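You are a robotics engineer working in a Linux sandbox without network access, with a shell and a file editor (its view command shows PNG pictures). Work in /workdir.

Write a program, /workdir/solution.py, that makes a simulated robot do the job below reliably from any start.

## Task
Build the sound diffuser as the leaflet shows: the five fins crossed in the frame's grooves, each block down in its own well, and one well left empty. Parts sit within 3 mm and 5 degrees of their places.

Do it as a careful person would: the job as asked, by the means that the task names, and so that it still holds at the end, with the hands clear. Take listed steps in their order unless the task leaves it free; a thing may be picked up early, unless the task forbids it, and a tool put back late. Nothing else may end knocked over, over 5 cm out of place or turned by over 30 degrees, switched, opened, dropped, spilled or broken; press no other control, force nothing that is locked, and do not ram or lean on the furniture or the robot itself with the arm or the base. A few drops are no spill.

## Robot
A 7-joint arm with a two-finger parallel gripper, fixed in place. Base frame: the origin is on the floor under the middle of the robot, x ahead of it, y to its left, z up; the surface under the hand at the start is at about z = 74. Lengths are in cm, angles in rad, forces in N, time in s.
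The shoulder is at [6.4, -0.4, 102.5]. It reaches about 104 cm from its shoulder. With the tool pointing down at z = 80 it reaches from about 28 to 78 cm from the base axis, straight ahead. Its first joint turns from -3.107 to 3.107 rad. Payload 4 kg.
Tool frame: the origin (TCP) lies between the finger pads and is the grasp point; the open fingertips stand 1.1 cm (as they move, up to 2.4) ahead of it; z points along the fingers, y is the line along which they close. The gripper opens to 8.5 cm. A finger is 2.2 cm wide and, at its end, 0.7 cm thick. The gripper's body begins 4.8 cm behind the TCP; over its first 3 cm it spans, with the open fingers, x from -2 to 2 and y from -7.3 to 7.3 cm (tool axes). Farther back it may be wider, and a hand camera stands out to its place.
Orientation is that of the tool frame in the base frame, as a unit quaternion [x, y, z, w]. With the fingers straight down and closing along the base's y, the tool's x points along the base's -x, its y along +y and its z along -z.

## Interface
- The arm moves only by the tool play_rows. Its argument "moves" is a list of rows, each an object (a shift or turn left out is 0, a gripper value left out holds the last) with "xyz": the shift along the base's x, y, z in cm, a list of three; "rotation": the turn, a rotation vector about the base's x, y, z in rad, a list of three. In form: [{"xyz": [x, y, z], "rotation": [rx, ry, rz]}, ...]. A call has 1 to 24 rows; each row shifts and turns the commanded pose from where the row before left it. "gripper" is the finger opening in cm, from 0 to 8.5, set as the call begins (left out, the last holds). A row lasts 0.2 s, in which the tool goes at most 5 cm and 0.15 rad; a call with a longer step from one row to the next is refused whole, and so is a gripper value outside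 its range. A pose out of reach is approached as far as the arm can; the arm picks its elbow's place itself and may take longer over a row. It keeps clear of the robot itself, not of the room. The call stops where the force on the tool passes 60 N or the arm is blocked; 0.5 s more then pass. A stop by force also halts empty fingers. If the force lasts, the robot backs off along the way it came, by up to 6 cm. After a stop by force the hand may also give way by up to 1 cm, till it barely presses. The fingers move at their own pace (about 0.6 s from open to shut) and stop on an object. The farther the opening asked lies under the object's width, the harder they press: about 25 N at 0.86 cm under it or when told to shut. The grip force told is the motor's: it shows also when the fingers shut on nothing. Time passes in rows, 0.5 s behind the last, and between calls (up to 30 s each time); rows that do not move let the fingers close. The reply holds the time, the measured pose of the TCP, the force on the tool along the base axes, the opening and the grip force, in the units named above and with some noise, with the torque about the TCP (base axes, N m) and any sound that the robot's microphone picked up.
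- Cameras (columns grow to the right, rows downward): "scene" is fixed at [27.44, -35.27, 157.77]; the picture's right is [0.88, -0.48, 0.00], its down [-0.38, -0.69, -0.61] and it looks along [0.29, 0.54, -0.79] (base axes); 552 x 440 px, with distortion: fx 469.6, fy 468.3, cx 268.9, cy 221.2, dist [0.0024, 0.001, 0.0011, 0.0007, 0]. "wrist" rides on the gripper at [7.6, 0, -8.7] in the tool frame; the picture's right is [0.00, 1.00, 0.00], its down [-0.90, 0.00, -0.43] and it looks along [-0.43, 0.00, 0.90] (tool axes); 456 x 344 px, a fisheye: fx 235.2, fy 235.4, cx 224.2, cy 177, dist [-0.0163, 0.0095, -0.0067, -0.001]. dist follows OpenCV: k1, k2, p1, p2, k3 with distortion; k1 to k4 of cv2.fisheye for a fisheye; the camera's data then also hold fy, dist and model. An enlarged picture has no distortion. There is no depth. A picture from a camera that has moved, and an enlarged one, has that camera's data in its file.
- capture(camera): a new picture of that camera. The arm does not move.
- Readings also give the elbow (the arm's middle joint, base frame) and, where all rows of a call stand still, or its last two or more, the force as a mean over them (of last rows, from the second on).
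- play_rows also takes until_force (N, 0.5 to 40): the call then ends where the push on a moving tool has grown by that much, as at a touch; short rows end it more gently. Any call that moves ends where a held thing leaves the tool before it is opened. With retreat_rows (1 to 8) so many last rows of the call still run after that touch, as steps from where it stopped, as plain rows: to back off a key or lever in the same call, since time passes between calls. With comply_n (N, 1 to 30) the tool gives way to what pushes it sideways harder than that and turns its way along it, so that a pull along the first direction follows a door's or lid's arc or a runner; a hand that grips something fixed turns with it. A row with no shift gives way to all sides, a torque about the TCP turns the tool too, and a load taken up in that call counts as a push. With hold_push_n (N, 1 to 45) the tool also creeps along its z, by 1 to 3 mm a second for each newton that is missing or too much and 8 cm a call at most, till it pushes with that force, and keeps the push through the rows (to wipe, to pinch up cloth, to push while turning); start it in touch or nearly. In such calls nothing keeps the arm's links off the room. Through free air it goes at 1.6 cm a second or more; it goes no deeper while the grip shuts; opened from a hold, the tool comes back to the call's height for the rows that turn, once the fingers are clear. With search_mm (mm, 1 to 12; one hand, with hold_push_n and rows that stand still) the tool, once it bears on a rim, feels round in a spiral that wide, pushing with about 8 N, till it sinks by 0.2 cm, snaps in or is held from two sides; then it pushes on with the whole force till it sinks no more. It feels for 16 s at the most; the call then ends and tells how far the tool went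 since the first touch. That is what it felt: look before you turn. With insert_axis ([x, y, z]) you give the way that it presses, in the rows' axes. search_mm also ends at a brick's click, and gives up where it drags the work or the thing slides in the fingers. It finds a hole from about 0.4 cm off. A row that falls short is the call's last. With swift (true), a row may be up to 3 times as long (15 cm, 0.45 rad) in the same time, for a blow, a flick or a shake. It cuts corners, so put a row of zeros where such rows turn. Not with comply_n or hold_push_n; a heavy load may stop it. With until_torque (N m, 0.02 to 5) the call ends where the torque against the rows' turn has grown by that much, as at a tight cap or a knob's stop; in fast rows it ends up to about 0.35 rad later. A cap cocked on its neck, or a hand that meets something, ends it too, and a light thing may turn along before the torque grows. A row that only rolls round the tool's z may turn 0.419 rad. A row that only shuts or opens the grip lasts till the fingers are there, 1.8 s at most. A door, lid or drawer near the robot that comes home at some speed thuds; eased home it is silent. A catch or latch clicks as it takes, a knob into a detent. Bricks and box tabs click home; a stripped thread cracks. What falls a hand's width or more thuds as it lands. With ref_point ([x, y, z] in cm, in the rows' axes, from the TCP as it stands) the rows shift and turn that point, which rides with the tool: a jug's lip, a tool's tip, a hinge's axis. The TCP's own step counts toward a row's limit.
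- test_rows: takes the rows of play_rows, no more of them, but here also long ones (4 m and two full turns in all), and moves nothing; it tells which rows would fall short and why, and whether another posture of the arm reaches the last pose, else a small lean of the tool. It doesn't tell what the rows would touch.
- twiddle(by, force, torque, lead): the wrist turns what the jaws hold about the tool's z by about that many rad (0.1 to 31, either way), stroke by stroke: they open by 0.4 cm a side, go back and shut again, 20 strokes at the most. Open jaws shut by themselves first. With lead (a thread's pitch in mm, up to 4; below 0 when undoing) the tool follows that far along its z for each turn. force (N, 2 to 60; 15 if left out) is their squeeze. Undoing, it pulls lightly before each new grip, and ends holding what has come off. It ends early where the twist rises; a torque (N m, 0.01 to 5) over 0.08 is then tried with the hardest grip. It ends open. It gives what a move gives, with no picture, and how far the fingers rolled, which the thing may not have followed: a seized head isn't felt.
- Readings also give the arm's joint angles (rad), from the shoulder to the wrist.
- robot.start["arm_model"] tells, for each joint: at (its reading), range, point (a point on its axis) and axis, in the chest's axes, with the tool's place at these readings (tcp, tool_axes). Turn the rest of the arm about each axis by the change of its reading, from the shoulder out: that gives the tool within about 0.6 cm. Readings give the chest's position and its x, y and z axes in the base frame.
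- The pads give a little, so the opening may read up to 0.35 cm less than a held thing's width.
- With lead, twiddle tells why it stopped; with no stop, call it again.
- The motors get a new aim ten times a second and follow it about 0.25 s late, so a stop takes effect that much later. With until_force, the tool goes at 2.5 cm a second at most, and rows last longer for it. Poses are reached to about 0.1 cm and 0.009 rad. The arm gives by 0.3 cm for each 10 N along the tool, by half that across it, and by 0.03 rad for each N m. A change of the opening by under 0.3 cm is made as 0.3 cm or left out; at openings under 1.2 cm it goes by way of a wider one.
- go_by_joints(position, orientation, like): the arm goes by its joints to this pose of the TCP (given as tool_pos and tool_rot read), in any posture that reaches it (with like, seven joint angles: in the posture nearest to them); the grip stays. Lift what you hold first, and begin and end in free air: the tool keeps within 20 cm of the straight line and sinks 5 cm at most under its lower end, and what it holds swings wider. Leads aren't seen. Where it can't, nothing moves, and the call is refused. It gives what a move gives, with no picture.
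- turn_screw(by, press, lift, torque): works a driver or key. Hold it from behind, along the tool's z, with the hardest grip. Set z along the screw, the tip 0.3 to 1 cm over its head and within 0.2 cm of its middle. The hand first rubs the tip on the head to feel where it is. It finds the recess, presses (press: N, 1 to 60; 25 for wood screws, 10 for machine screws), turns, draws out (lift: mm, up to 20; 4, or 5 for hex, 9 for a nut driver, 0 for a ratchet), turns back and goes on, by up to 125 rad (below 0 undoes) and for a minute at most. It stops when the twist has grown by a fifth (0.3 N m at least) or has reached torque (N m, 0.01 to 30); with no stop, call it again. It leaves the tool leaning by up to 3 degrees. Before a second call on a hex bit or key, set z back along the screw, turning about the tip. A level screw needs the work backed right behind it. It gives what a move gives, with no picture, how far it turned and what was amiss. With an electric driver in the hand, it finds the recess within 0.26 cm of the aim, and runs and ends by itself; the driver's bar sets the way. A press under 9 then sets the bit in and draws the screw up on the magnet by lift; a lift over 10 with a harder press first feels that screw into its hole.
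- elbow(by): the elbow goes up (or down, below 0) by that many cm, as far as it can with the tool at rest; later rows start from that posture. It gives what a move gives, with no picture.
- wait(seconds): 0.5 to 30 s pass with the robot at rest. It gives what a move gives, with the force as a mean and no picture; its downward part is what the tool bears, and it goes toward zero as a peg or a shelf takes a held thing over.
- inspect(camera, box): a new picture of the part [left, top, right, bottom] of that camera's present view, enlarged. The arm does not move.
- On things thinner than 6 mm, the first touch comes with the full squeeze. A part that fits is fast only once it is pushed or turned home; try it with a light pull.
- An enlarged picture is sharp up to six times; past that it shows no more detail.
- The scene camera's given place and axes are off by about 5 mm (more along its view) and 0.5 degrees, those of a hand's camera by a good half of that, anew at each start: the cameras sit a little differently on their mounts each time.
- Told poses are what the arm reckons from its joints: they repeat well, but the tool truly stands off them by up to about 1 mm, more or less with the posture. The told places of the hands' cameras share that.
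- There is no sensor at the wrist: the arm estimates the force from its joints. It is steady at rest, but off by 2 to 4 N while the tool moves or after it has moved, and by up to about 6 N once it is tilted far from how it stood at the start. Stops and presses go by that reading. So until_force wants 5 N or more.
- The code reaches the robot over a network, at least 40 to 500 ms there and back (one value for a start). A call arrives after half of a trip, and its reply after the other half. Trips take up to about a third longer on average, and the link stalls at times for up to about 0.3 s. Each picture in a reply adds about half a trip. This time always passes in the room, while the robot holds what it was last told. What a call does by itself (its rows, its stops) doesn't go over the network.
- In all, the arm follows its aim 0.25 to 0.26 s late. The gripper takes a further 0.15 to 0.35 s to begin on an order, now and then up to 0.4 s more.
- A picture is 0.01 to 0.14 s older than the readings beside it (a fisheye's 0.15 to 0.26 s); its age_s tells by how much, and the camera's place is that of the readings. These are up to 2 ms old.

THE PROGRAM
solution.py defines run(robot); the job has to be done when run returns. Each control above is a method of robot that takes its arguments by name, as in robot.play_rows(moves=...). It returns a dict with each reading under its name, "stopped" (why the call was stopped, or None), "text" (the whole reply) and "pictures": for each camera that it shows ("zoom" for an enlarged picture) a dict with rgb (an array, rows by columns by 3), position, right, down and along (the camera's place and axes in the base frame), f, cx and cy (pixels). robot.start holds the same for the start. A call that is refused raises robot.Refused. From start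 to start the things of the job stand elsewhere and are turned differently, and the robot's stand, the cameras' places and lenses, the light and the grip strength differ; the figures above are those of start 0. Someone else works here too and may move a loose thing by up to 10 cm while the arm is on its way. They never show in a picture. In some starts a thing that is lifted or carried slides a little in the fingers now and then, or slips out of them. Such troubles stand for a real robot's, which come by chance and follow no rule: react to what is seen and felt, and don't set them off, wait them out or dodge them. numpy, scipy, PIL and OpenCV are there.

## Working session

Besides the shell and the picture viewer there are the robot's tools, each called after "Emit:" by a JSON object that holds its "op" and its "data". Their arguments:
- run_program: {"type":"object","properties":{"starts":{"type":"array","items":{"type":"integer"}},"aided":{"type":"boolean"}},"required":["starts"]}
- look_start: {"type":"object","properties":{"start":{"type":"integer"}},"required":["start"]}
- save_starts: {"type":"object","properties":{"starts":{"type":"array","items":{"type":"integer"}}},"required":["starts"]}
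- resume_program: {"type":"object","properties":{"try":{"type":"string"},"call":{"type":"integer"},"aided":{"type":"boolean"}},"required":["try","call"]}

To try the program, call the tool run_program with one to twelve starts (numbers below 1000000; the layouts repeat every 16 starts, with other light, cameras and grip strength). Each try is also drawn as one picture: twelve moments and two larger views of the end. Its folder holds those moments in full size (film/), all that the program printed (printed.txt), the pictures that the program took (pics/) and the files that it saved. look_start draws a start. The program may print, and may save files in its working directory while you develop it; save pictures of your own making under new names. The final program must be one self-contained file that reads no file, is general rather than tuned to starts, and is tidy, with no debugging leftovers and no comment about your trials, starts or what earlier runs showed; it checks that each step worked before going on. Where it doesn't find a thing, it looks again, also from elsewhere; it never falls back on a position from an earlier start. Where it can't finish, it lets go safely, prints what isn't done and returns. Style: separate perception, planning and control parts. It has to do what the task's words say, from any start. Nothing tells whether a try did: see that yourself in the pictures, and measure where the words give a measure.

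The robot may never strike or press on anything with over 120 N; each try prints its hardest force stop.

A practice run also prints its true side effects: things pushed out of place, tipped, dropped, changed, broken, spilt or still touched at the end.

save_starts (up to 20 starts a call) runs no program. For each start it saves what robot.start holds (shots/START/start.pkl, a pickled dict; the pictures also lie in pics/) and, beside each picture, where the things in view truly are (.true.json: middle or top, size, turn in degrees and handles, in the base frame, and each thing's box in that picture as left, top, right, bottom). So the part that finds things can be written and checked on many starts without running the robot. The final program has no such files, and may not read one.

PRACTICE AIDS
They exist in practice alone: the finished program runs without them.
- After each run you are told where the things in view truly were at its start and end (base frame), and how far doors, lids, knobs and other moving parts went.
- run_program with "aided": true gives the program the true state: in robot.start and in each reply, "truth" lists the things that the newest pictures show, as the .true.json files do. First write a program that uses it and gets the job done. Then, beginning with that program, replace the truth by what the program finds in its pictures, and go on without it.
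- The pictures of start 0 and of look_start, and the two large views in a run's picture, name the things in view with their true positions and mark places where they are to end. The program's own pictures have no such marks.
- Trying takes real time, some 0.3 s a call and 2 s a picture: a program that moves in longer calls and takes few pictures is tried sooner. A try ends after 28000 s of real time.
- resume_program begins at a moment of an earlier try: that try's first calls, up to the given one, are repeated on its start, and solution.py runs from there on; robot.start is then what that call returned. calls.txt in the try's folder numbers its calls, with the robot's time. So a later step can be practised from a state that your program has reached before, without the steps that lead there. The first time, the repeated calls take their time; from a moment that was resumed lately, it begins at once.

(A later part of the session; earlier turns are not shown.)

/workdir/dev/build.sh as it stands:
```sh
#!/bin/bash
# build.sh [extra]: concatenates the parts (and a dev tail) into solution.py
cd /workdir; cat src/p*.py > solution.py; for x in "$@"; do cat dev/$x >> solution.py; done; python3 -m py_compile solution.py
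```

```bash
cd /workdir; dev/build.sh dbg.py; cat dev/t13.py; cat dev/sm.py; cat dev/lib.py; timeout 500 python3 dev/t13.py 2>&1 | tail -40
```

```text
exec(open('/workdir/dev/lib.py').read())
import json
PLAN={}
for r,row in zip((2,1,0),('tcbo','ob.t','ctoc')):
    for c,k in zip((3,2,1,0),row):
        if k!='.': PLAN[r,c]={x[0]:x for x in BLOCK_LENGTH}[k]
for n in range(16):
    tr=json.load(open(glob.glob(f'/workdir/shots/{n}/pics/*scene*.true.json')[0])); tr=tr if isinstance(tr,list) else tr.get('things',tr)
    fins=[t['centre'] for t in tr if 'fin' in t['name']]; F=pose([max(f[0] for f in fins)-9,fins[0][1]+24,78.3])
    room=Room(F,F@pose([18.2,0,-3.7],turn(-np.pi/2*Z)@turn(np.radians(60)*X))@pose(14.85*Y))
    room.bare_spots=carry(F,lattice(np.arange(-32,-21,3),np.arange(-33,34,3),[-4.3]).reshape(-1,3))
    for t in tr:
        k=t['name'].split()[0]
        if k not in SHAPES: continue
        R=turn(np.radians(t['yaw'])*Z)
        if t['tilt']>40: R=R@turn(np.radians(t['tilt'])*Y); print('   lying',k,t['centre'],t['yaw'],t['tilt'])
        room.loose.append(Part(k,pose(t['centre'],R)))
    out=[]; t0=time.time(); tool=home_pose(0)
    try:
      for slot in slots_in_order(PLAN):
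        for i in range(4):
            m=plan_next(slot,room); g=m.grasp.tool
            out.append(f"{m.part.kind[0]}{np.degrees(np.arcsin(g[0,2])):.0f}"+(f'@{carry(g,2.3*Z)[0]:.1f}' if m.part.kind in FIN_LENGTH else '')+('' if m.slot else 'P')+(f"({m.cost:.1f})" if m.cost>2 else ''))

            room.loose.remove(m.part)
            if m.slot: room.placed[slot]=Part(m.part.kind,m.goal); break
            room.loose.append(Part(m.part.kind,m.goal))
    except Trouble as e: out.append(str(e))
    print(n,F[:2,3],round(time.time()-t0),' '.join(out))
import sys,re,glob,numpy as np
for d in sorted(sum((glob.glob('/workdir/runs/'+k) for k in sys.argv[1:]),[])):
    L=open(d+'/notes.txt').read().split('\n'); out=[]; S={}
    def add(k,v): S.setdefault(k,[]).append(v)
    for l in L:
        t=l.strip()
        m=re.match(r'(\w+) (fin|block) \(.*?\) (\w+) \[.*pitch (-?\d+) at \[\s*(\S+).*cost (\S+) (PARK)?',l)
        if m: out.append(' '+m[3][0]+(m[4] if m[4]!='0' else '')+(f"@{float(m[5]):.0f}" if m[3] in('long','short') and abs(float(m[5]))>1.5 else '')+('P' if m[7] else ''))
        elif t.startswith('!!'): out.append(' <'+t.split(': ',1)[-1][:70]+'>')
        elif t.startswith('down'): out.append('' if float(t.split('[')[1].split()[0])>2.3 and t[5]=='0' else '.'+t[5] if float(t.split('[')[1].split()[0])>2.3 else 'x')
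        elif t.startswith('search'): out.append('S')
        elif t.startswith('met something'): out.append('M')
        elif t.startswith('crooked'): out.append('~')
        elif t.startswith('off aim'): out.append('^')
        elif t.startswith('put_away'): out.append(' {'+t[9:50]+'}')
        elif t.startswith('survey'): out.append(' [%s/%s]'%tuple(t.split()[1:3]))
        elif t.startswith('held'): add('held',float(t.split(']')[2].split()[0])); add('nv',int(t.split()[-1]))
        elif t.startswith('frame ['):
            if 'scene' in t: add('frame',float(t.split(']')[2].split()[0])); add('scene',float(t.split(']')[3].split()[0]))
        elif t.startswith('sits') and int(t.split()[-1])<3: add('sits',float(t.split(']')[2].split()[0]))
        elif t.startswith('there?'): add('there',float(t.split()[2]) if int(t.split()[4])>30 else 1)
        elif t.startswith('settle'): add('settle',-float(t.split()[2]))
        elif 'Error' in t: out.append(' '+t)
    print(d[14:],L[-2],' '.join(f"{k} {min(v):.2f}/{np.median(v):.2f}" for k,v in S.items() if k!='nv'),'2v',S.get('nv',[]).count(2)); print('   ',''.join(out))
import glob,pickle,os,time
_src=''.join(open(f).read() for f in sorted(glob.glob('/workdir/src/p*.py')))
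open('/workdir/dev/_all.py','w').write(_src)
exec(compile(_src,'/workdir/dev/_all.py','exec'))
np.set_printoptions(precision=3,suppress=True,linewidth=200)
def draw(view,shape,T,im=None,scale=2,col=(0,255,0),blockers=()):
    if im is None: im=cv2.resize(view.rgb[...,::-1].astype(np.uint8),None,fx=scale,fy=scale,interpolation=cv2.INTER_CUBIC)
    s=EdgeSearch(view,shape,T,0.1,blockers)
    if s.count:
        s.match(T,0.045)
        for p,m in zip(view.project(s.start),s.merit):
            q=(p+.5)*scale-.5
            cv2.circle(im,(int(q[0]*16),int(q[1]*16)),16,col if m>.25 else (0,0,255),-1,cv2.LINE_AA,4)
    return im
def wire(view,box,im,scale=2,col=(255,0,255)):
    c=box.corners()
    for i in range(8):
        for j in (1,2,4):
            if not i&j:
                p=((view.project(np.linspace(c[i],c[i|j],6))+.5)*scale-.5)
                cv2.polylines(im,[(p*16).astype(np.int32)],False,col,1,cv2.LINE_AA,4)
    return im
def big(view,scale=2): return cv2.resize(view.rgb[...,::-1].astype(np.uint8),None,fx=scale,fy=scale,interpolation=cv2.INTER_CUBIC)
def sheet(ims,cols,name='a'):
    h=max(i.shape[0] for i in ims); w=max(i.shape[1] for i in ims)
    out=np.zeros((h*((len(ims)+cols-1)//cols),w*cols,3),np.uint8)
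    for k,i in enumerate(ims): out[k//cols*h:k//cols*h+i.shape[0],k%cols*w:k%cols*w+i.shape[1]]=i if i.ndim==3 else i[...,None]
    cv2.imwrite(f'/workdir/pics/{name}.png',out)
SURVEYS=sorted(glob.glob('/workdir/runs/00[56]_*/log.pkl'))
def load(f):
    L=pickle.load(open(f,'rb'))
    fins=[t['centre'] for t in L[0][3] if 'fin' in t['name']]
    return L,pose([max(f[0] for f in fins)-9,fins[0][1]+24,78.1])
def truth_blocks(L):
    d={}
    for t,p,r,tr in L:
        for x in tr or []:
            if 'block' in x['name']: d[(x['name'],tuple(np.round(x['centre'],0)))]=x
    return list(d.values())
def calib(L,F):
    return calibrate_mount([WV(p,None,8.5) for t,p,r,tr in L if t=='frame'],shifted(F,.15*Z))[:2]

def WV(p,mount,opening):
    told=View(p).camera; tool=told@inverse(CAMERA_ON_HAND)
    return View(p,mount,[b.grown(.2).moved(tool) for b in finger_boxes(round(opening,1))+HAND_BODY[:1]])
def _un(x):
    if isinstance(x,tuple) and len(x)==3 and x[0]=='@':
        cls=globals()[x[1]]; d={k:_un(v) for k,v in x[2].items()}
        if cls is Room: d['placed']={Slot(k[0],tuple(k[1])):v for k,v in d['placed'].items()}
        if cls is Slot: d['index']=tuple(d['index'])
        return cls(**d)
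    if isinstance(x,dict): return {k:_un(v) for k,v in x.items()}
    if isinstance(x,list): return [_un(v) for v in x]
    return x
def _view(d):
    v=View.__new__(View); v.__dict__.update(d); v.rgb=v.rgb.astype(np.float32); v.hand=[Box(*b) for b in v.hand]; v.likeness={}; return v
def rundir(k): return sorted(glob.glob(f'/workdir/runs/{k}'))[-1]
def log(k,tag=None): return [(t,[_view(d) for d in vs],_un(e),tr,n) for t,vs,e,tr,n in pickle.load(open(rundir(k)+'/log.pkl','rb')) if tag in (None,t)]
def calls(k): return pickle.load(open(rundir(k)+'/calls.pkl','rb'))
def note(*a): pass
def keep(*a): pass
COL={'teal':(255,255,0),'orange':(0,140,255),'brown':(255,0,255),'cream':(255,255,255),'dark':(0,160,0)}
def lk(v): return np.clip(sum(v.likeness[k][...,None]*np.array(c) for k,c in COL.items())*v.clear[...,None]+40*(1-v.clear[...,None]),0,255).astype(np.uint8)
0 [60.7 14. ] 21 l0@0.0 l-10@0.0 s0@0.0 s0@0.0 s0@0.0 c0 c0 c-7 o0 o0 o0 t0 t-7 t15 b15 b-30
1 [60.7 14. ] 15 l0@0.0 l-10@0.0 s0@0.0 s0@0.0 s0@0.0 c0 c0 c0 o0 o0 o0 t0 t7 t15 b15 b-30(2.1)
2 [ 65.7 -16. ] 26 l0@0.0 l0@0.0 s10@-0.0 s-10@4.1(2.0) s30@-4.1(5.2) c0 c-7 c-15 o0 o0 o0 t0 t15 t0 b7 b15
   lying cream [41.2, 14.6, 75.9] 98.0 90
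3 [60.7 -1. ] 58 l0@0.0 l0@0.0 s0@0.0 s0@0.0 s0@0.0 c0 c-15 c-90P(5.2) c68P c68P c68P o0 o0 o0 t0 t0 t0 b0 b7
4 [60.7 14. ] 18 l0@0.0 l-10@0.0 s0@0.0 s0@0.0 s0@0.0 c0 c0 c-7 o0 o0 o7 t0 t7 t15 b15 b-38
5 [60.7 14. ] 14 l0@0.0 l-10@0.0 s0@0.0 s0@0.0 s0@0.0 c0 c0 c0 o0 o0 o7 t0 t7 t15 b15 b-38
   lying cream [39.7, 40.4, 75.9] 84.0 90
6 [60.7 14. ] 16 l0@0.0 l-10@0.0 s0@0.0 s0@0.0 s0@0.0 c0 c7 c60P(2.5) c-7 o0 o0 o0 t0 t7 t15 b15 b-30
7 [65.7 -6. ] 22 l0@0.0 l0@0.0 s0@0.0 s-10@0.0 s-20@-0.4 c0 c-7 c-7 o0 o0 o0 t0 t0 t0 b7 b15
   lying brown [89.3, 34.7, 75.9] -179.0 90
8 [65.7 -1. ] 19 l0@0.0 l0@0.0 s0@0.0 s0@0.0 s-10@0.0 c0 c0 c-7 o0 o0 o0 t0 t0 t7 b7 b-38(3.5)
   lying brown [80.0, 13.1, 76.4] 147.0 95
9 [ 60.7 -26. ] 30 l0@0.0 l0@0.0 s10@-0.0 s-20@-0.4 s30@0.4(5.0) c-7 c-7 c-15 o0 o0 o0 t0 t15 t0 b0 b-38(3.0)
   lying brown [71.9, 53.8, 78.9] 83.0 47
10 [60.7 14. ] 13 l0@0.0 l-10@0.0 s0@0.0 s0@0.0 s0@0.0 c0 c0 c-7 o0 o0 o0 t0 t7 t15 b15 b-75P(2.8) b0
   lying orange [53.0, 43.0, 75.9] -97.0 90
11 [60.7  4. ] 13 l0@0.0 l0@0.0 s0@0.0 s0@0.0 s0@0.0 c0 c-15 c-15 o0 o0 o-38(2.1) t0 t0 t7 b7 b15
12 [65.7 -6. ] 12 l0@0.0 l0@0.0 s0@0.0 s-10@0.0 s-20@-0.4 c0 c0 c-7 o0 o0 o0 t0 t0 t0 b7 b15
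13 [60.7 14. ] 8 l0@0.0 l-10@0.0 s0@0.0 s0@0.0 s0@0.0 c0 c0 c0 o0 o0 o7 t15 t0 t7 b15 b-30
14 [60.7 14. ] 7 l0@0.0 l-10@0.0 s0@0.0 s0@0.0 s0@0.0 c0 c0 c0 o0 o0 o0 t0 t7 t15 b15 b22P b0
15 [ 60.7 -16. ] 11 l0@0.0 l0@0.0 s0@0.0 s-10@0.0 s-20@-0.4 c-7 c-15 c-15 o0 o0 o0 t0 t0 t0 b0 b0
```

```bash
cd /workdir; sed -e 's/for n in range(16):/for n in (3,):/' -e 's/^            room.loose.remove(m.part)/            print(slot,m.part.pose[:3,3],m.goal[:3,3],m.goal[:3,2],m.cost,m.slot)\n            room.loose.remove(m.part)/' dev/t13.py > dev/t13b.py; python3 dev/t13b.py
```

```text
   lying cream [41.2, 14.6, 75.9] 98.0 90
long fin (0,) [ 49.7 -25.   76.2] [58.475 -1.    77.   ] [0. 0. 1.] 0.0 long fin (0,)
long fin (1,) [ 54.7 -25.   76.2] [62.925 -1.    77.   ] [0. 0. 1.] 0.0 long fin (1,)
short fin (0,) [ 59.7 -25.   76.2] [60.7  -5.45 77.  ] [0. 0. 1.] 0.0 short fin (0,)
short fin (1,) [ 64.7 -25.   76.2] [60.7 -1.  77. ] [0. 0. 1.] 0.0 short fin (1,)
short fin (2,) [ 69.7 -25.   76.2] [60.7   3.45 77.  ] [0. 0. 1.] 0.0 short fin (2,)
cream block (0, 0) [35.7 38.1 76.3] [56.25  -7.675 78.   ] [0. 0. 1.] 0.56 cream block (0, 0)
cream block (0, 3) [35.6 15.4 76.3] [56.25   5.675 78.   ] [0. 0. 1.] 0.8379784296913289 cream block (0, 3)
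cream block (2, 2) [41.2 14.6 75.9] [37.7   8.   75.95] [-1.  0.  0.] 5.15532334394924 None
cream block (2, 2) [37.7   8.   75.95] [37.7   2.   75.95] [1. 0. 0.] 1.1316903648439591 None
cream block (2, 2) [37.7   2.   75.95] [37.7  -4.   75.95] [1. 0. 0.] 1.1316903648439591 None
cream block (2, 2) [37.7  -4.   75.95] [37.7   2.   75.95] [1. 0. 0.] 1.1316903648439591 None
orange block (0, 1) [51.9 40.1 77.3] [56.25  -3.225 79.   ] [0. 0. 1.] 0.03499999999999987 orange block (0, 1)
orange block (1, 3) [56.3 22.5 78.2] [60.7    5.675 79.   ] [0. 0. 1.] 0.03499999999999987 orange block (1, 3)
orange block (2, 0) [58.8 15.1 78.2] [65.15  -7.675 79.   ] [0. 0. 1.] 0.03499999999999987 orange block (2, 0)
teal block (0, 2) [63.9 30.  79.2] [56.25   1.225 80.   ] [0. 0. 1.] 0.03499999999999987 teal block (0, 2)
teal block (1, 0) [66.5 15.2 79.2] [60.7   -7.675 80.   ] [0. 0. 1.] 0.5349999999999999 teal block (1, 0)
teal block (2, 3) [63.9 22.5 79.2] [65.15   5.675 80.   ] [0. 0. 1.] 0.03499999999999987 teal block (2, 3)
brown block (1, 2) [69.6 22.7 80.2] [60.7    1.225 81.   ] [0. 0. 1.] 0.06666669607162462 brown block (1, 2)
brown block (2, 1) [69.7 31.2 80.2] [65.15  -3.225 81.   ] [0. 0. 1.] 0.15685448498266205 brown block (2, 1)
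3 [60.7 -1. ] 30 l0@0.0 l0@0.0 s0@0.0 s0@0.0 s0@0.0 c0 c-15 c-90P(5.2) c68P c68P c68P o0 o0 o0 t0 t0 t0 b0 b7
```

Emit:
{"op": "run_program", "data": {"starts": [34,42,23,25], "aided": true}}

```text
start 34: the program ran to its end; ended at 1898 s after 761 calls; force stops 0; side effects: none; picture: runs/013_start34/film.png
truly, at the start (base frame, cm): long fin middle [54.7, -40.0, 76.2], turned -90.0 degrees; long fin middle [59.7, -40.0, 76.2], turned -90.0 degrees; short fin middle [64.7, -40.0, 76.2], turned -90.0 degrees; short fin middle [69.7, -40.0, 76.2], turned -90.0 degrees; short fin middle [74.7, -40.0, 76.2], turned -90.0 degrees; cream block middle [42.8, 18.5, 76.3], turned 130.0 degrees; cream block middle [52.3, 13.3, 77.2], turned 48.0 degrees; cream block middle [39.3, -3.3, 76.3], turned -131.0 degrees; orange block middle [61.3, 15.0, 78.2], turned -90.0 degrees; orange block middle [56.8, 6.9, 78.2], turned 83.0 degrees; orange block middle [61.3, 0.0, 78.2], turned -90.0 degrees; teal block middle [68.3, 18.6, 79.2], turned -89.0 degrees; teal block middle [68.9, 10.3, 79.2], turned 170.0 degrees; teal block middle [68.8, -2.0, 79.2], turned -139.0 degrees; brown block middle [76.9, 18.8, 80.2], turned 67.0 degrees; brown block middle [76.5, 7.5, 80.2], turned -90.0 degrees
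truly, at the end (base frame, cm): long fin middle [67.9, -16.1, 77.0], turned 90.0 degrees; long fin middle [63.5, -16.1, 77.0], turned 90.0 degrees; short fin middle [65.7, -20.5, 77.0], turned 180.0 degrees; short fin middle [40.1, -15.9, 75.3], turned -180.0 degrees; short fin middle [65.7, -16.1, 77.0], turned 0.0 degrees; cream block middle [42.8, 18.5, 76.3], turned 130.0 degrees; cream block middle [52.3, 13.3, 77.2], turned 48.0 degrees; cream block middle [39.3, -3.3, 76.3], turned -131.0 degrees; orange block middle [61.3, 15.0, 78.2], turned -90.0 degrees; orange block middle [56.8, 6.9, 78.2], turned 82.0 degrees; orange block middle [61.3, 0.0, 78.2], turned -90.0 degrees; teal block middle [68.3, 18.6, 79.2], turned -89.0 degrees; teal block middle [68.9, 10.3, 79.2], turned 170.0 degrees; teal block middle [68.8, -2.0, 79.2], turned -139.0 degrees; brown block middle [76.9, 18.8, 80.2], turned 67.0 degrees; brown block middle [76.5, 7.5, 80.2], turned -90.0 degrees
short fin (1,): the part has turned too far in the fingers
short fin (2,): found no part for the short fin (2,)
short fin (2,): found no part for the short fin (2,)
short fin (2,): found no part for the short fin (2,)
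short fin (2,): found no part for the short fin (2,)
short fin (2,): found no part for the short fin (2,)
short fin (2,): found no part for the short fin (2,)
short fin (2,): found no part for the short fin (2,)
Stopped: gave up on the short fin (2,). Not done: short fin (2,), cream block (0, 0), cream block (0, 3), cream block (2, 2), orange block (0, 1), orange block (1, 3), orange block (2, 0), teal block (0, 2), teal block (1, 0), teal block (2, 3), brown block (1, 2), brown block (2, 1).

start 42: the program ran to its end; ended at 1181 s after 599 calls; force stops 0; side effects: none; picture: runs/013_start42/film.png
truly, at the start (base frame, cm): long fin middle [49.7, -10.0, 76.2], turned -90.0 degrees; long fin middle [54.7, -10.0, 76.2], turned -90.0 degrees; short fin middle [59.7, -10.0, 76.2], turned -90.0 degrees; short fin middle [64.7, -10.0, 76.2], turned -90.0 degrees; short fin middle [69.7, -10.0, 76.2], turned -90.0 degrees; cream block middle [38.7, 49.3, 76.3], turned -154.0 degrees; cream block middle [42.6, 38.8, 77.0], turned 57.0 degrees; cream block middle [46.1, 21.1, 77.2], turned -119.0 degrees; orange block middle [56.3, 45.0, 78.2], turned -90.0 degrees; orange block middle [56.3, 37.5, 78.2], turned -90.0 degrees; orange block middle [56.3, 30.0, 78.2], turned -90.0 degrees; teal block middle [63.9, 45.0, 79.2], turned -90.0 degrees; teal block middle [65.5, 38.2, 79.2], turned -157.0 degrees; teal block middle [63.9, 30.0, 79.2], turned -90.0 degrees; brown block middle [71.9, 53.8, 78.9], turned 83.0 degrees; brown block middle [71.5, 37.5, 80.2], turned -90.0 degrees
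truly, at the end (base frame, cm): long fin middle [62.8, 14.0, 77.0], turned 90.0 degrees; long fin middle [58.4, 14.0, 77.0], turned -90.0 degrees; short fin middle [60.6, 14.0, 77.0], turned -180.0 degrees; short fin middle [60.6, 9.6, 77.0], turned 180.0 degrees; short fin middle [60.6, 18.4, 77.0], turned 180.0 degrees; cream block middle [56.2, 7.4, 78.0], turned -180.0 degrees; cream block middle [65.1, 16.2, 78.0], turned 90.0 degrees; cream block middle [56.3, 20.6, 78.0], turned 0.0 degrees; orange block middle [56.2, 11.8, 79.0], turned 0.0 degrees; orange block middle [60.6, 20.6, 79.0], turned -90.0 degrees; orange block middle [65.0, 7.4, 79.0], turned -90.0 degrees; teal block middle [65.0, 20.6, 80.0], turned 90.0 degrees; teal block middle [60.6, 7.4, 80.0], turned 90.0 degrees; teal block middle [56.3, 16.1, 80.0], turned -90.0 degrees; brown block middle [65.0, 11.8, 81.0], turned -180.0 degrees; brown block middle [60.6, 16.2, 81.0], turned -90.0 degrees
teal block (2, 3): the part slipped out of the fingers

start 23: the program ran to its end; ended at 906 s after 523 calls; force stops 0; side effects: none; picture: runs/013_start23/film.png
truly, at the start (base frame, cm): long fin middle [54.7, -30.0, 76.2], turned -90.0 degrees; long fin middle [59.7, -30.0, 76.2], turned -90.0 degrees; short fin middle [64.7, -30.0, 76.2], turned -90.0 degrees; short fin middle [69.7, -30.0, 76.2], turned -90.0 degrees; short fin middle [74.7, -30.0, 76.2], turned -90.0 degrees; cream block middle [39.3, 26.3, 76.3], turned 125.0 degrees; cream block middle [47.1, 17.1, 76.9], turned 48.0 degrees; cream block middle [54.3, 7.0, 77.2], turned -78.0 degrees; orange block middle [50.9, 33.1, 77.3], turned -95.0 degrees; orange block middle [60.1, 20.1, 78.2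], turned 87.0 degrees; orange block middle [61.4, 7.9, 78.2], turned -143.0 degrees; teal block middle [68.9, 25.0, 79.2], turned -90.0 degrees; teal block middle [68.9, 17.5, 79.2], turned -90.0 degrees; teal block middle [68.9, 10.0, 79.2], turned -90.0 degrees; brown block middle [74.7, 27.7, 80.2], turned -6.0 degrees; brown block middle [78.7, 20.5, 80.2], turned 163.0 degrees
truly, at the end (base frame, cm): long fin middle [63.5, -5.9, 77.0], turned 90.0 degrees; long fin middle [67.9, -5.9, 77.0], turned 90.0 degrees; short fin middle [65.7, -10.4, 77.0], turned 0.0 degrees; short fin middle [65.7, -5.9, 77.0], turned 0.0 degrees; short fin middle [65.7, -1.5, 77.0], turned 180.0 degrees; cream block middle [61.3, 0.6, 78.0], turned 180.0 degrees; cream block middle [70.0, -3.7, 78.0], turned 90.0 degrees; cream block middle [61.3, -12.6, 78.0], turned -90.0 degrees; orange block middle [70.0, -12.5, 79.0], turned -90.0 degrees; orange block middle [65.6, 0.7, 79.0], turned 0.0 degrees; orange block middle [61.3, -8.2, 79.0], turned -89.0 degrees; teal block middle [70.1, 0.7, 80.0], turned -90.0 degrees; teal block middle [61.3, -3.7, 80.0], turned 0.0 degrees; teal block middle [65.6, -12.6, 80.0], turned -90.0 degrees; brown block middle [65.6, -3.7, 81.0], turned 0.0 degrees; brown block middle [70.1, -8.1, 81.0], turned -90.0 degrees

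start 25: the program ran to its end; ended at 1146 s after 605 calls; force stops 0; side effects: none; picture: runs/013_start25/film.png
truly, at the start (base frame, cm): long fin middle [49.7, -50.0, 76.2], turned -90.0 degrees; long fin middle [54.7, -50.0, 76.2], turned -90.0 degrees; short fin middle [59.7, -50.0, 76.2], turned -90.0 degrees; short fin middle [64.7, -50.0, 76.2], turned -90.0 degrees; short fin middle [69.7, -50.0, 76.2], turned -90.0 degrees; cream block middle [44.6, 7.3, 77.2], turned 36.0 degrees; cream block middle [49.3, -6.3, 77.2], turned 127.0 degrees; cream block middle [40.6, -8.4, 76.3], turned -180.0 degrees; orange block middle [56.3, 5.0, 78.2], turned -90.0 degrees; orange block middle [56.3, -2.5, 78.2], turned -90.0 degrees; orange block middle [56.3, -10.0, 78.2], turned -90.0 degrees; teal block middle [62.5, 4.2, 79.2], turned -162.0 degrees; teal block middle [63.9, -2.5, 79.2], turned -90.0 degrees; teal block middle [65.3, -11.6, 79.2], turned -118.0 degrees; brown block middle [80.0, 13.1, 76.4], turned 147.0 degrees; brown block middle [69.5, 0.0, 80.2], turned -179.0 degrees
truly, at the end (base frame, cm): long fin middle [58.5, -25.9, 77.0], turned -90.0 degrees; long fin middle [62.9, -25.9, 77.0], turned 90.0 degrees; short fin middle [60.7, -30.4, 77.0], turned 0.0 degrees; short fin middle [60.7, -26.0, 77.0], turned 180.0 degrees; short fin middle [60.7, -21.5, 77.0], turned 0.0 degrees; cream block middle [56.3, -19.3, 78.0], turned 0.0 degrees; cream block middle [56.2, -32.6, 78.0], turned 90.0 degrees; cream block middle [65.1, -23.7, 78.0], turned -90.0 degrees; orange block middle [56.3, -28.1, 79.0], turned 0.0 degrees; orange block middle [65.1, -32.6, 79.0], turned -90.0 degrees; orange block middle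 [60.7, -19.4, 79.0], turned -179.0 degrees; teal block middle [56.3, -23.7, 80.0], turned -179.0 degrees; teal block middle [65.1, -19.4, 80.0], turned -90.0 degrees; teal block middle [60.7, -32.5, 80.0], turned 180.0 degrees; brown block middle [65.1, -28.2, 81.0], turned 180.0 degrees; brown block middle [60.8, -23.7, 81.0], turned 90.0 degrees
cream block (0, 0): the part slipped out of the fingers
```

```bash
cd /workdir; python3 dev/sm.py '013*'; grep -n -A70 'short fin (1,) short' runs/013_start34/notes.txt | grep -v cand | cut -c1-170 | head -120
```

```text
013_start23 calls 523 time 898 cpu 170 frame 0.65/0.77 scene 0.78/0.81 held 0.58/0.65 settle -0.08/-0.02 sits 0.60/0.70 there 0.43/0.67 2v 0
     [11/16] l l s s s-20 c c-7 c-15 o o o t7 t t b7 b15
013_start25 calls 605 time 1338 cpu 411 frame 0.71/0.81 scene 0.79/0.81 held 0.53/0.68 settle -0.08/-0.03 sits 0.66/0.75 there 0.41/0.68 2v 0
     [11/16] [21/16] l~ l s10 s-20 s40~ c-7 <the part slipped out of the fingers [call 275]> [11/11] c-7 c-7 c-15 o o o t t15 t b b-30x.1
013_start34 calls 761 time 2507 cpu 1254 frame 0.70/0.72 scene 0.79/0.81 held 0.47/0.56 settle -0.07/-0.04 sits 0.52/0.59 there 0.51/0.92 2v 1
     [11/16] [21/16] l l s-10.1 s-20@-4 <the part has turned too far in the fingers [call 298]> [11/12] [21/12] s40.1~ <found no part for the short fin (2,) [call 413]> [11/11] [21/11] <found no part for the short fin (2,) [call 462]> [11/11] [21/11] <found no part for the short fin (2,) [call 511]> [11/11] [21/11] <found no part for the short fin (2,) [call 560]> [11/11] [21/11] <found no part for the short fin (2,) [call 609]> [11/11] [21/11] <found no part for the short fin (2,) [call 658]> [11/11] [21/11] <found no part for the short fin (2,) [call 707]> [11/11] [21/11] <gave up on the short fin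 (2,). Not done: short fin (2,), cream block (>
013_start42 calls 599 time 1041 cpu 152 frame 0.65/0.82 scene 0.78/0.80 held 0.57/0.69 settle -0.09/-0.03 sits 0.61/0.70 there 0.46/0.67 2v 2
     [11/16] l l-10 s s s c c-7 c-7 o o o t t7 t15 <the part slipped out of the fingers [call 455]> [11/3] t-68P t-7 b15 b-75P b
211:short fin (1,) short [ 69.74 -40.12  76.14] pitch -20 at [-3.67  0.    2.49] cost 3.0  
212-      there? teal 0.86 0.48 27 [0.1  0.11 0.13]
213-      there? teal 0.0 0.51 0 [0. 0. 0.]
214-      there? teal 0.0 0.47 0 [0. 0. 0.]
215-      there? orange 0.0 0.48 0 [0. 0. 0.]
216-      there? orange 0.63 0.51 24 [-0.15  0.27  0.15]
217-      there? orange 0.72 0.52 68 [0.3  0.11 0.12]
218-      there? brown 0.0 0.52 0 [0. 0. 0.]
219-      there? brown 0.0 0.48 0 [0. 0. 0.]
220-      there? cream 0.0 0.43 0 [0. 0. 0.]
221-      there? cream 0.0 0.49 0 [0. 0. 0.]
222-      there? cream 0.59 0.46 66 [0.06 0.24 0.08]
223-      there? short 0.61 0.57 193 [-0.04 -0.09 -0.05]
224-      there? short 0.66 0.57 208 [-0.1   0.1   0.14]
225-      frame [ 0.09 -0.01  0.11] [-0.9   1.78  0.39] 0.74 201 scene [ 0.04 -0.04 -0.  ] 0.81 214
226-      unmoved 0.45 0.59 [-0.15 -0.    0.21] [0.02 1.15 0.47]
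227-    held [0.06 0.   0.22] [ 1.56  1.45 -3.92] 0.59 130 3
228-      frame [ 0.03 -0.01  0.04] [-0.14 -0.07  0.56] 0.72 206 scene [ 0.04 -0.04 -0.  ] 0.82 208
229-      unmoved 0.56 0.58 [ 0.   -0.    0.05] [-1.51 -6.05  0.17]
230-    held [0.04 0.02 0.03] [ 3.33  0.62 -1.31] 0.56 131 3
231-        miss [-2.56 -1.43 -2.59 -0.84]
232-      settle 1 0.026
233-      stopped: stopped in row 5: the force on the tool changed by as much as was asked; the commanded pos [-1.1  0.9  0.5] [0.04 0.  ]
234-      frame [-0.01  0.   -0.05] [-0.12  0.88 -0.26] 0.71 189 scene [ 0.05 -0.04  0.  ] 0.82 198
235-      unmoved 0.53 0.57 [0.02 0.   0.02] [  0.93 -12.    -2.07]
236-    held [-0.05 -0.03 -0.03] [-2.33 -2.38  4.  ] 0.53 129 3
237-    stage 0.6 [0.11 0.11 0.02 0.02]
238-      frame [-0.01  0.01 -0.03] [-0.17 -0.07 -0.77] 0.74 194 scene [ 0.05 -0.04 -0.  ] 0.81 212
239-      unmoved 0.57 0.59 [0.01 0.   0.02] [-1.04 -7.04 -1.1 ]
240-    held [-0.02  0.02 -0.01] [-1.89 -2.08  0.64] 0.57 131 3
241-      frame [ 0.03 -0.01  0.06] [ 0.25 -0.69  0.57] 0.72 212 scene [ 0.05 -0.04 -0.  ] 0.81 208
242-      unmoved 0.56 0.58 [ 0.   -0.    0.08] [ -1.96 -13.34  -0.46]
243-    held [ 0.06 -0.02  0.02] [ 1.23  0.08 -3.41] 0.56 131 3
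244-        miss [-5.05  1.6  -5.08  2.62]
245-        miss [-0.05  1.6  -0.08  2.62]
246-      settle 2 0.026
247-      frame [-0.01  0.   -0.01] [0.19 0.11 0.3 ] 0.71 193 scene [ 0.05 -0.04  0.  ] 0.82 197
248-      unmoved 0.43 0.51 [-0.09 -0.    0.19] [  0.05 -47.94   1.37]
249-    held [-0.02  0.03  0.19] [ -1.86 -48.47   3.2 ] 0.51 121 3
250-    stage 0.6 [ 0.61  0.61 -0.11 -0.11]
251-      frame [ 0.01  0.01 -0.02] [ 0.49 -0.13 -0.12] 0.73 214 scene [ 0.06 -0.04  0.01] 0.81 213
252-      unmoved 0.57 0.57 [ 0.  0. -0.] [ 0.69 -0.91 -0.28]
253-    held [-0.03 -0.01 -0.  ] [ 1.09 -0.28 -3.9 ] 0.57 127 3
254-      frame [ 0.01 -0.01  0.03] [-0.55 -0.65 -0.21] 0.71 205 scene [ 0.06 -0.04  0.01] 0.82 207
255-      unmoved 0.54 0.54 [ 0.01 -0.    0.01] [-0.32 -1.08  0.06]
256-    held [ 0.05 -0.01  0.01] [-0.86  0.65  2.08] 0.54 131 3
257-        miss [-1.04 -0.35 -1.21  4.12]
258-        miss [1.1  3.07 1.01 5.94]
259-        miss [1.1  4.07 1.01 6.94]
260-        miss [0.1  4.07 0.01 6.94]
261-        miss [2.1  2.07 2.01 4.94]
262-      settle 5 0.049
263-      frame [-0.01  0.01 -0.01] [0.31 0.28 0.36] 0.71 190 scene [ 0.07 -0.04  0.01] 0.82 198
264-      unmoved 0.42 0.52 [-0.06 -0.01  0.13] [ -2.83 -49.74   3.1 ]
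265-    held [-0.04  0.01  0.14] [ -4.31 -49.23   4.99] 0.52 134 3
266-    stage 0.6 [ 0.63  0.63 -0.08 -0.08]
267-      frame [-0.   -0.   -0.02] [-0.01 -0.07 -0.76] 0.72 214 scene [ 0.07 -0.05  0.01] 0.81 212
268-      unmoved 0.56 0.56 [ 0.    0.   -0.01] [ 0.68 -0.16 -0.11]
269-    held [-0.02 -0.   -0.  ] [ 0.04 -0.25 -2.08] 0.56 142 3
270-      frame [-0.   -0.01  0.05] [-0.09  0.44 -0.09] 0.72 203 scene [ 0.07 -0.05  0.01] 0.81 210
271-      unmoved 0.53 0.54 [-0.01 -0.    0.04] [ 0.96 -2.27  0.38]
272-    held [ 0.01 -0.    0.02] [-2.1   0.9  -1.83] 0.53 143 3
273-        miss [-4.18  0.92 -4.09 -2.54]
274-        miss [-0.18 -2.08 -0.09 -5.54]
275-        miss [-0.18 -3.08 -0.09 -6.54]
276-        miss [-0.52 -2.11 -0.45 -4.71]
277-        miss [-6.52  2.89 -6.45  0.29]
278-      settle 5 0.065
279-      stopped: stopped in row 5: the force on the tool changed by as much as was asked; the commanded pos [0.  0.6 0. ] [0.03 0.  ]
280-      frame [0.02 0.01 0.  ] [-0.01  0.2  -0.  ] 0.71 194 scene [ 0.07 -0.05  0.01] 0.81 199
281-      unmoved 0.54 0.55 [0.01 0.01 0.02] [ 2.9  -4.76 -0.98]
--
369:short fin (1,) short [ 74.7  -40.14  76.14] pitch 40 at [-0.67  0.    2.07] cost 5.3  
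370-      frame [-0.05  0.    0.05] [ 0.76  0.05 -0.15] 0.75 152 scene [ 0.06 -0.05  0.01] 0.79 167
371-      unmoved 0.55 0.63 [-0.07  0.01 -0.  ] [ -0.2  -18.74  -7.24]
372-    held [-0.27  0.1   0.07] [  6.44 -21.09 -11.77] 0.63 130 3
373-      frame [ 0.01 -0.03  0.03] [ 0.17 -0.27  0.42] 0.75 145 scene [ 0.07 -0.05  0.01] 0.8 168
374-      unmoved 0.6 0.6 [-0.02 -0.02  0.05] [-1.55  4.18  1.89]
375-    held [ 0.01 -0.02  0.01] [ 2.1   0.89 -2.29] 0.6 126 3
376-        miss [-8.17  1.62 -8.13 -0.04]
377-        miss [-9.17  0.62 -9.13 -1.04]
378-        miss [0.83 5.62 0.87 3.96]
379-        miss [1.83 3.62 1.87 1.96]
380-        miss [-0.17  2.62 -0.13  0.96]
381-      settle 5 0.026
382-      frame [-0.02  0.01 -0.02] [ 0.4  -0.09 -0.29] 0.75 152 scene [ 0.06 -0.05  0.  ] 0.8 152
383-      unmoved 0.53 0.53 [-0.   -0.    0.02] [-0.33  8.24  1.52]
384-    held [-0.02  0.   -0.01] [1.97 1.27 0.97] 0.53 121 3
385-    stage 0.6 [0.3  0.3  0.41 0.4 ]
386-      frame [-0.02 -0.01  0.  ] [ 0.16 -0.18  0.03] 0.75 154 scene [ 0.03 -0.06 -0.02] 0.8 173
387-      unmoved 0.61 0.61 [-0.01 -0.    0.02] [-3.07  4.77  0.52]
388-    held [-0.02  0.03  0.03] [3.03 0.35 1.  ] 0.61 129 3
389-      frame [0.01 0.01 0.01] [0.39 0.24 0.03] 0.75 155 scene [ 0.03 -0.06 -0.02] 0.8 169
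390-      unmoved 0.6 0.6 [ 0.02  0.   -0.01] [-0.03  1.39  0.19]
391-    held [ 0.02 -0.    0.02] [-0.68  0.73  0.65] 0.6 131 3
392-        miss [-4.13 -5.59 -4.29  0.01]
393-        miss [-1.06 -2.35 -1.16 -0.06]
394-      settle 2 0.023
395-      frame [-0.01 -0.03  0.02] [ 0.2  -0.03  0.56] 0.75 157 scene [ 0.03 -0.07 -0.02] 0.79 144
396-      unmoved 0.53 0.54 [ 0.01 -0.    0.03] [-1.17 10.69  0.6 ]
397-    held [ 0.02 -0.01 -0.03] [-0.32  2.12 -5.17] 0.53 123 3
398-    stage 0.6 [0.43 0.43 0.46 0.46]
399-      frame [-0.   -0.02  0.03] [0.12 0.01 0.38] 0.73 161 scene [ 0.03 -0.07 -0.02] 0.8 135
400-      unmoved 0.52 0.53 [-0.   -0.01  0.11] [-1.63 20.72  0.46]
401-    held [ 0.02 -0.05 -0.04] [-3.39  2.11  1.61] 0.52 102 3
402-    stage 1.9 [1.87 1.87 1.9  1.9 ]
403-    down 1 [2.81 2.81 2.64 2.64] [-3.5  2.3  8.2]
404-      frame [-0.1  -0.06  0.03] [ 0.97 -0.36  0.88] 0.77 124 scene [ 0.03 -0.07 -0.02] 0.82 179
405-    sits short fin (1,) [ 0.14 -0.05  0.04] [ 1.73  0.05 -0.25] 0.52 120 2
406-  crooked [-0.69  0.71 -0.44  1.89 -0.05 -0.04  0.52]
407-!! short fin (2,): found no part for the short fin (2,) [call 413]
408-    sits short fin (2,) [ 0.07  0.01 -0.24] [ 15.67 -46.71  -8.23] 0.14 667 11
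423-survey 11 11 clutter 48 spots 92
424-    teal [68.76 -2.03 79.14] 0 0.5
425-    teal [68.88 10.33 79.14] 0 0.51
426-    teal [68.25 18.7  79.14] 0 0.45
427-    orange [61.26 15.08 78.14] 0 0.49
428-    orange [56.72  6.95 78.14] 0 0.49
429-    orange [61.26 -0.02 78.14] 0 0.53
430-    brown [76.49  7.45 80.14] 0 0.51
```

```bash
cd /workdir; cat dev/t27.py dev/t25.py; python3 dev/t27.py '013_start34' | tail -60; sed -n 281,345p runs/013_start34/notes.txt | grep -v -e cand -e miss| cut -c1-150
```

```text
exec(open('/workdir/dev/lib.py').read())
import sys
np.set_printoptions(precision=2)
k=sys.argv[1]; notes=open(rundir(k)+'/notes.txt').read().split('\n'); C=calls(k)
G={n:(load,tool,frame,fp) for tag,views,(load,tool,frame,fp,others),tr,n in log(k,'gauge')}
for i,l in enumerate(notes):
    t=l.strip()
    if 'block' in l and 'pitch' in l: break
    if i in G and G[i][2] is not None:
        load,tool,frame,fp=G[i]; rel=inverse(frame)@fp; h=load.shape.hull.half
        ends=carry(rel,[[h[0],0,-1.3],[-h[0],0,-1.3]]); ax=1 if load.kind=='short' else 0
        lat=(ends[:,ax]+(2.225 if ax else 0))%4.45-2.225
        print(f'      near/far lateral {lat} along {rel[1-ax,3]:.2f} z {ends[:,2]} roll {rel[ax,2]*1000:.0f} inhand {(inverse(tool)@fp)[:3,3]}')
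    if t.startswith(('settle','stage','down','sits')) or 'pitch' in t: print(l[:90])
exec(open('/workdir/dev/lib.py').read())
import sys
L=[l for l in log(sys.argv[1],'gauge') if l[2][0].kind in FIN_LENGTH]; ims=[];ims2=[]
for k in map(int,sys.argv[2:]):
    tag,views,(load,tool,frame,fp,others),tr,n=L[k]
    f=fit_held(load,tool,views,others+[b.moved(frame) for b in WALLS],0.03)
    h=load.shape.hull.half; print(k,(inverse(tool)@f.pose)[:3,3],f.score)
    end=max([carry(f.pose,h*[s,0,1]) for s in (-1,1)],key=lambda p:p@tool[:3,0])
    v=views[0]; im=draw(v,load.shape,f.pose,scale=4,blockers=others); c=(v.project(end[None])[0]*4).astype(int)
    im=cv2.copyMakeBorder(im,200,200,300,300,0); ims.append(cv2.convertScaleAbs(im[c[1]+80:c[1]+330,c[0]+20:c[0]+580],alpha=1.5))
    v=views[-1]; im=draw(v,load.shape,f.pose,scale=1.7,blockers=others+[b.moved(frame) for b in WALLS]); c=(v.project(f.pose[None,:3,3])[0]*1.7).astype(int)
    im=cv2.copyMakeBorder(im,300,300,300,300,0); ims2.append(cv2.convertScaleAbs(im[c[1]+100:c[1]+500,c[0]+20:c[0]+580],alpha=1.5))
sheet([np.vstack(x) for x in zip(ims,ims2)],3)
    down 1 [2.51 2.52 2.62 2.62] [-0.1 -0.9  0.1]
    sits short fin (0,) [-0.07 -0.04  0.07] [-1.02  3.31 -0.65] 0.64 142 2
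short fin (1,) short [ 69.74 -40.12  76.14] pitch -20 at [-3.67  0.    2.49] cost 3.0  
      near/far lateral [0.09 0.06] along -0.03 z [1.08 1.08] roll -7 inhand [ 4.21 -0.    0.8 ]
      near/far lateral [-0.01 -0.03] along 0.06 z [0.53 0.4 ] roll -4 inhand [ 4.23 -0.01  0.71]
      settle 1 0.026
      near/far lateral [-0.04 -0.04] along 0.04 z [ 0.08 -0.18] roll 1 inhand [4.21 0.01 0.78]
    stage 0.6 [0.11 0.11 0.02 0.02]
      near/far lateral [-0.04 -0.08] along -0.02 z [0.94 0.76] roll 5 inhand [ 4.19 -0.01  0.8 ]
      near/far lateral [-0.06  0.04] along 0.02 z [0.62 0.44] roll -0 inhand [4.21 0.01 0.69]
      settle 2 0.026
      near/far lateral [-0.02 -0.06] along -0.00 z [ 0.11 -0.61] roll 5 inhand [ 4.15 -0.02  0.6 ]
    stage 0.6 [ 0.61  0.61 -0.11 -0.11]
      near/far lateral [-0.05 -0.07] along 0.01 z [1.33 0.68] roll 5 inhand [ 4.13 -0.01  0.62]
      near/far lateral [-0.03 -0.07] along 0.03 z [0.39 0.45] roll 4 inhand [4.17 0.   0.57]
      settle 5 0.049
      near/far lateral [-0.03 -0.03] along -0.01 z [ 0.08 -0.63] roll 8 inhand [ 4.07 -0.01  0.47]
    stage 0.6 [ 0.63  0.63 -0.08 -0.08]
      near/far lateral [-0.05 -0.03] along 0.04 z [1.45 0.73] roll 8 inhand [ 4.06 -0.01  0.49]
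      near/far lateral [-0.04 -0.01] along 0.07 z [0.54 0.47] roll 3 inhand [ 4.03 -0.    0.43]
      settle 5 0.065
      near/far lateral [-0.11 -0.08] along -0.01 z [-0.09 -0.15] roll -4 inhand [ 4.07 -0.03  0.43]
    stage 0.6 [0.14 0.14 0.14 0.14]
      near/far lateral [-0.11 -0.09] along -0.02 z [0.85 0.84] roll -1 inhand [4.07 0.01 0.49]
      near/far lateral [-0.05 -0.01] along 0.04 z [0.44 0.42] roll -0 inhand [4.07 0.01 0.39]
      settle 5 0.059
      near/far lateral [-0.06 -0.05] along 0.07 z [ 0.26 -0.24] roll -4 inhand [3.98 0.   0.28]
    stage 0.6 [0.2  0.2  0.15 0.15]
      near/far lateral [-0.16 -0.14] along 0.10 z [1.18 0.8 ] roll 0 inhand [4.01 0.01 0.4 ]
    sits short fin (1,) [ 0.09 -0.09  0.29] [14.03 -0.24 -6.39] 0.19 722 11
    sits short fin (1,) [ 0.1  -0.13  0.31] [22.19 -0.98 -1.42] 0.19 1268 21
short fin (1,) short [ 74.7  -40.14  76.14] pitch 40 at [-0.67  0.    2.07] cost 5.3  
      near/far lateral [0.02 0.13] along -0.30 z [1.26 0.98] roll -7 inhand [-0.92 -0.1   1.88]
      near/far lateral [-0.04 -0.08] along -0.07 z [0.39 0.48] roll 1 inhand [-0.9  -0.05  1.83]
      settle 5 0.026
      near/far lateral [-0.03 -0.05] along 0.08 z [-0.44 -0.22] roll -0 inhand [-0.92 -0.07  1.86]
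    stage 0.6 [0.3  0.3  0.41 0.4 ]
      near/far lateral [-0.07 -0.09] along 0.00 z [0.6  0.72] roll -0 inhand [-0.92 -0.1   1.83]
      near/far lateral [-0.06 -0.08] along 0.03 z [0.5  0.51] roll 4 inhand [-0.89 -0.11  1.87]
      settle 2 0.023
      near/far lateral [-0.02  0.04] along 0.11 z [-0.5  -0.33] roll -3 inhand [-0.88 -0.09  1.86]
    stage 0.6 [0.43 0.43 0.46 0.46]
      near/far lateral [-0.02 -0.  ] along 0.04 z [-1.93 -1.62] roll -1 inhand [-0.85 -0.03  1.83]
    stage 1.9 [1.87 1.87 1.9  1.9 ]
    down 1 [2.81 2.81 2.64 2.64] [-3.5  2.3  8.2]
    sits short fin (1,) [ 0.14 -0.05  0.04] [ 1.73  0.05 -0.25] 0.52 120 2
    sits short fin (2,) [ 0.07  0.01 -0.24] [ 15.67 -46.71  -8.23] 0.14 667 11
    sits short fin (2,) [0.02 0.13 0.06] [ 10.05 -15.03  -4.42] 0.12 1202 21
    sits short fin (2,) [ 0.05  0.01 -0.24] [ 20.55 -43.46  -7.87] 0.14 671 11
    sits short fin (2,) [0.01 0.22 0.02] [ 13.54 -19.41  -9.08] 0.13 1199 21
    sits short fin (2,) [ 0.06  0.1  -0.26] [ 19.77 -40.84   2.85] 0.13 667 11
    sits short fin (2,) [0.   0.08 0.25] [ 9.41 25.2  21.28] 0.15 1295 21
    sits short fin (2,) [ 0.07  0.06 -0.32] [  8.21 -28.97   6.67] 0.13 656 11
    sits short fin (2,) [0.01 0.16 0.06] [13.41 -7.29  0.74] 0.13 1224 21
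    sits short fin (2,) [ 0.06  0.03 -0.23] [ 22.26 -51.49  -5.34] 0.14 666 11
    sits short fin (2,) [0.01 0.01 0.31] [ 0.4  17.73  7.4 ] 0.15 1302 21
    sits short fin (2,) [ 0.08  0.02 -0.19] [ 13.36 -43.05 -11.66] 0.14 676 11
    sits short fin (2,) [0.03 0.09 0.14] [8.76 1.43 4.91] 0.14 1316 21
    sits short fin (2,) [ 0.01  0.08 -0.32] [ 14.1  -29.54   6.93] 0.12 653 11
    sits short fin (2,) [-0.01  0.12  0.17] [-0.18  7.22 17.05] 0.15 1310 21
      unmoved 0.54 0.55 [0.01 0.01 0.02] [ 2.9  -4.76 -0.98]
    held [0.02 0.01 0.  ] [-0.89 -0.67  0.25] 0.54 142 3
    stage 0.6 [0.14 0.14 0.14 0.14]
      frame [-0.02 -0.02 -0.05] [-0.22 -0.17  0.07] 0.72 209 scene [ 0.07 -0.05  0.01] 0.81 211
      unmoved 0.54 0.54 [ 0.    0.   -0.02] [ 0.64 -0.56 -0.64]
    held [-0.02 -0.04 -0.02] [-1.11 -1.32  0.87] 0.54 143 3
      frame [ 0.03 -0.    0.05] [-0.3  -0.42  0.11] 0.71 203 scene [ 0.07 -0.05  0.01] 0.81 208
      unmoved 0.55 0.56 [-0.   -0.    0.04] [ 0.34 -4.45  0.02]
    held [0.06 0.01 0.03] [-0.75  0.81 -1.72] 0.55 143 3
      settle 5 0.059
      stopped: stopped in row 5: the force on the tool changed by as much as was asked; the commanded pos [ 1.4  1.1 -2. ] [0.04 0.  ]
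      frame [-0.02  0.02  0.  ] [ 0.6   0.16 -0.56] 0.71 192 scene [ 0.07 -0.05  0.01] 0.82 201
      unmoved 0.52 0.56 [ 0.02 -0.    0.19] [  2.84 -32.92  -1.21]
    held [-0.05  0.01 -0.01] [ 0.92 -1.92  0.99] 0.52 139 3
    stage 0.6 [0.2  0.2  0.15 0.15]
      frame [-0.01 -0.01 -0.06] [-0.31  0.23  0.58] 0.72 211 scene [ 0.07 -0.05  0.01] 0.81 211
      unmoved 0.48 0.52 [ 0.01 -0.    0.08] [  0.51 -22.12  -1.21]
    held [-0.02 -0.01 -0.01] [-1.63 -1.63  0.86] 0.48 142 3
!! short fin (1,): the part has turned too far in the fingers [call 298]
    held [-0.36 -0.01  0.04] [ -0.34 -25.13  -4.01] 0.77 85 2
      stopped: stopped in row 6: the force on the tool changed by as much as was asked; the commanded pos [0.2 1.6 0.2] [0.07 0.01]
    set down [ 0.09 -0.05  0.14]
    sits short fin (1,) [ 0.09 -0.09  0.29] [14.03 -0.24 -6.39] 0.19 722 11
survey 11 12 clutter 48 spots 92
    teal [68.77 -2.03 79.14] 0 0.5
    teal [68.89 10.34 79.14] 0 0.51
    teal [68.28 18.7  79.14] 0 0.45
    orange [61.29 15.08 78.14] 0 0.49
    orange [56.74  6.94 78.14] 0 0.5
    orange [61.29 -0.04 78.14] 0 0.53
    brown [76.51  7.46 80.14] 0 0.52
    brown [76.9  18.89 80.14] 0 0.48
    cream [42.75 18.64 76.24] 0 0.43
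    cream [52.23 13.4  77.14] 0 0.5
    cream [39.19 -3.28 76.24] 180 0.46
    short [ 74.7  -40.15  76.14] 0 0.54
    sits short fin (1,) [ 0.1  -0.13  0.31] [22.19 -0.98 -1.42] 0.19 1268 21
```

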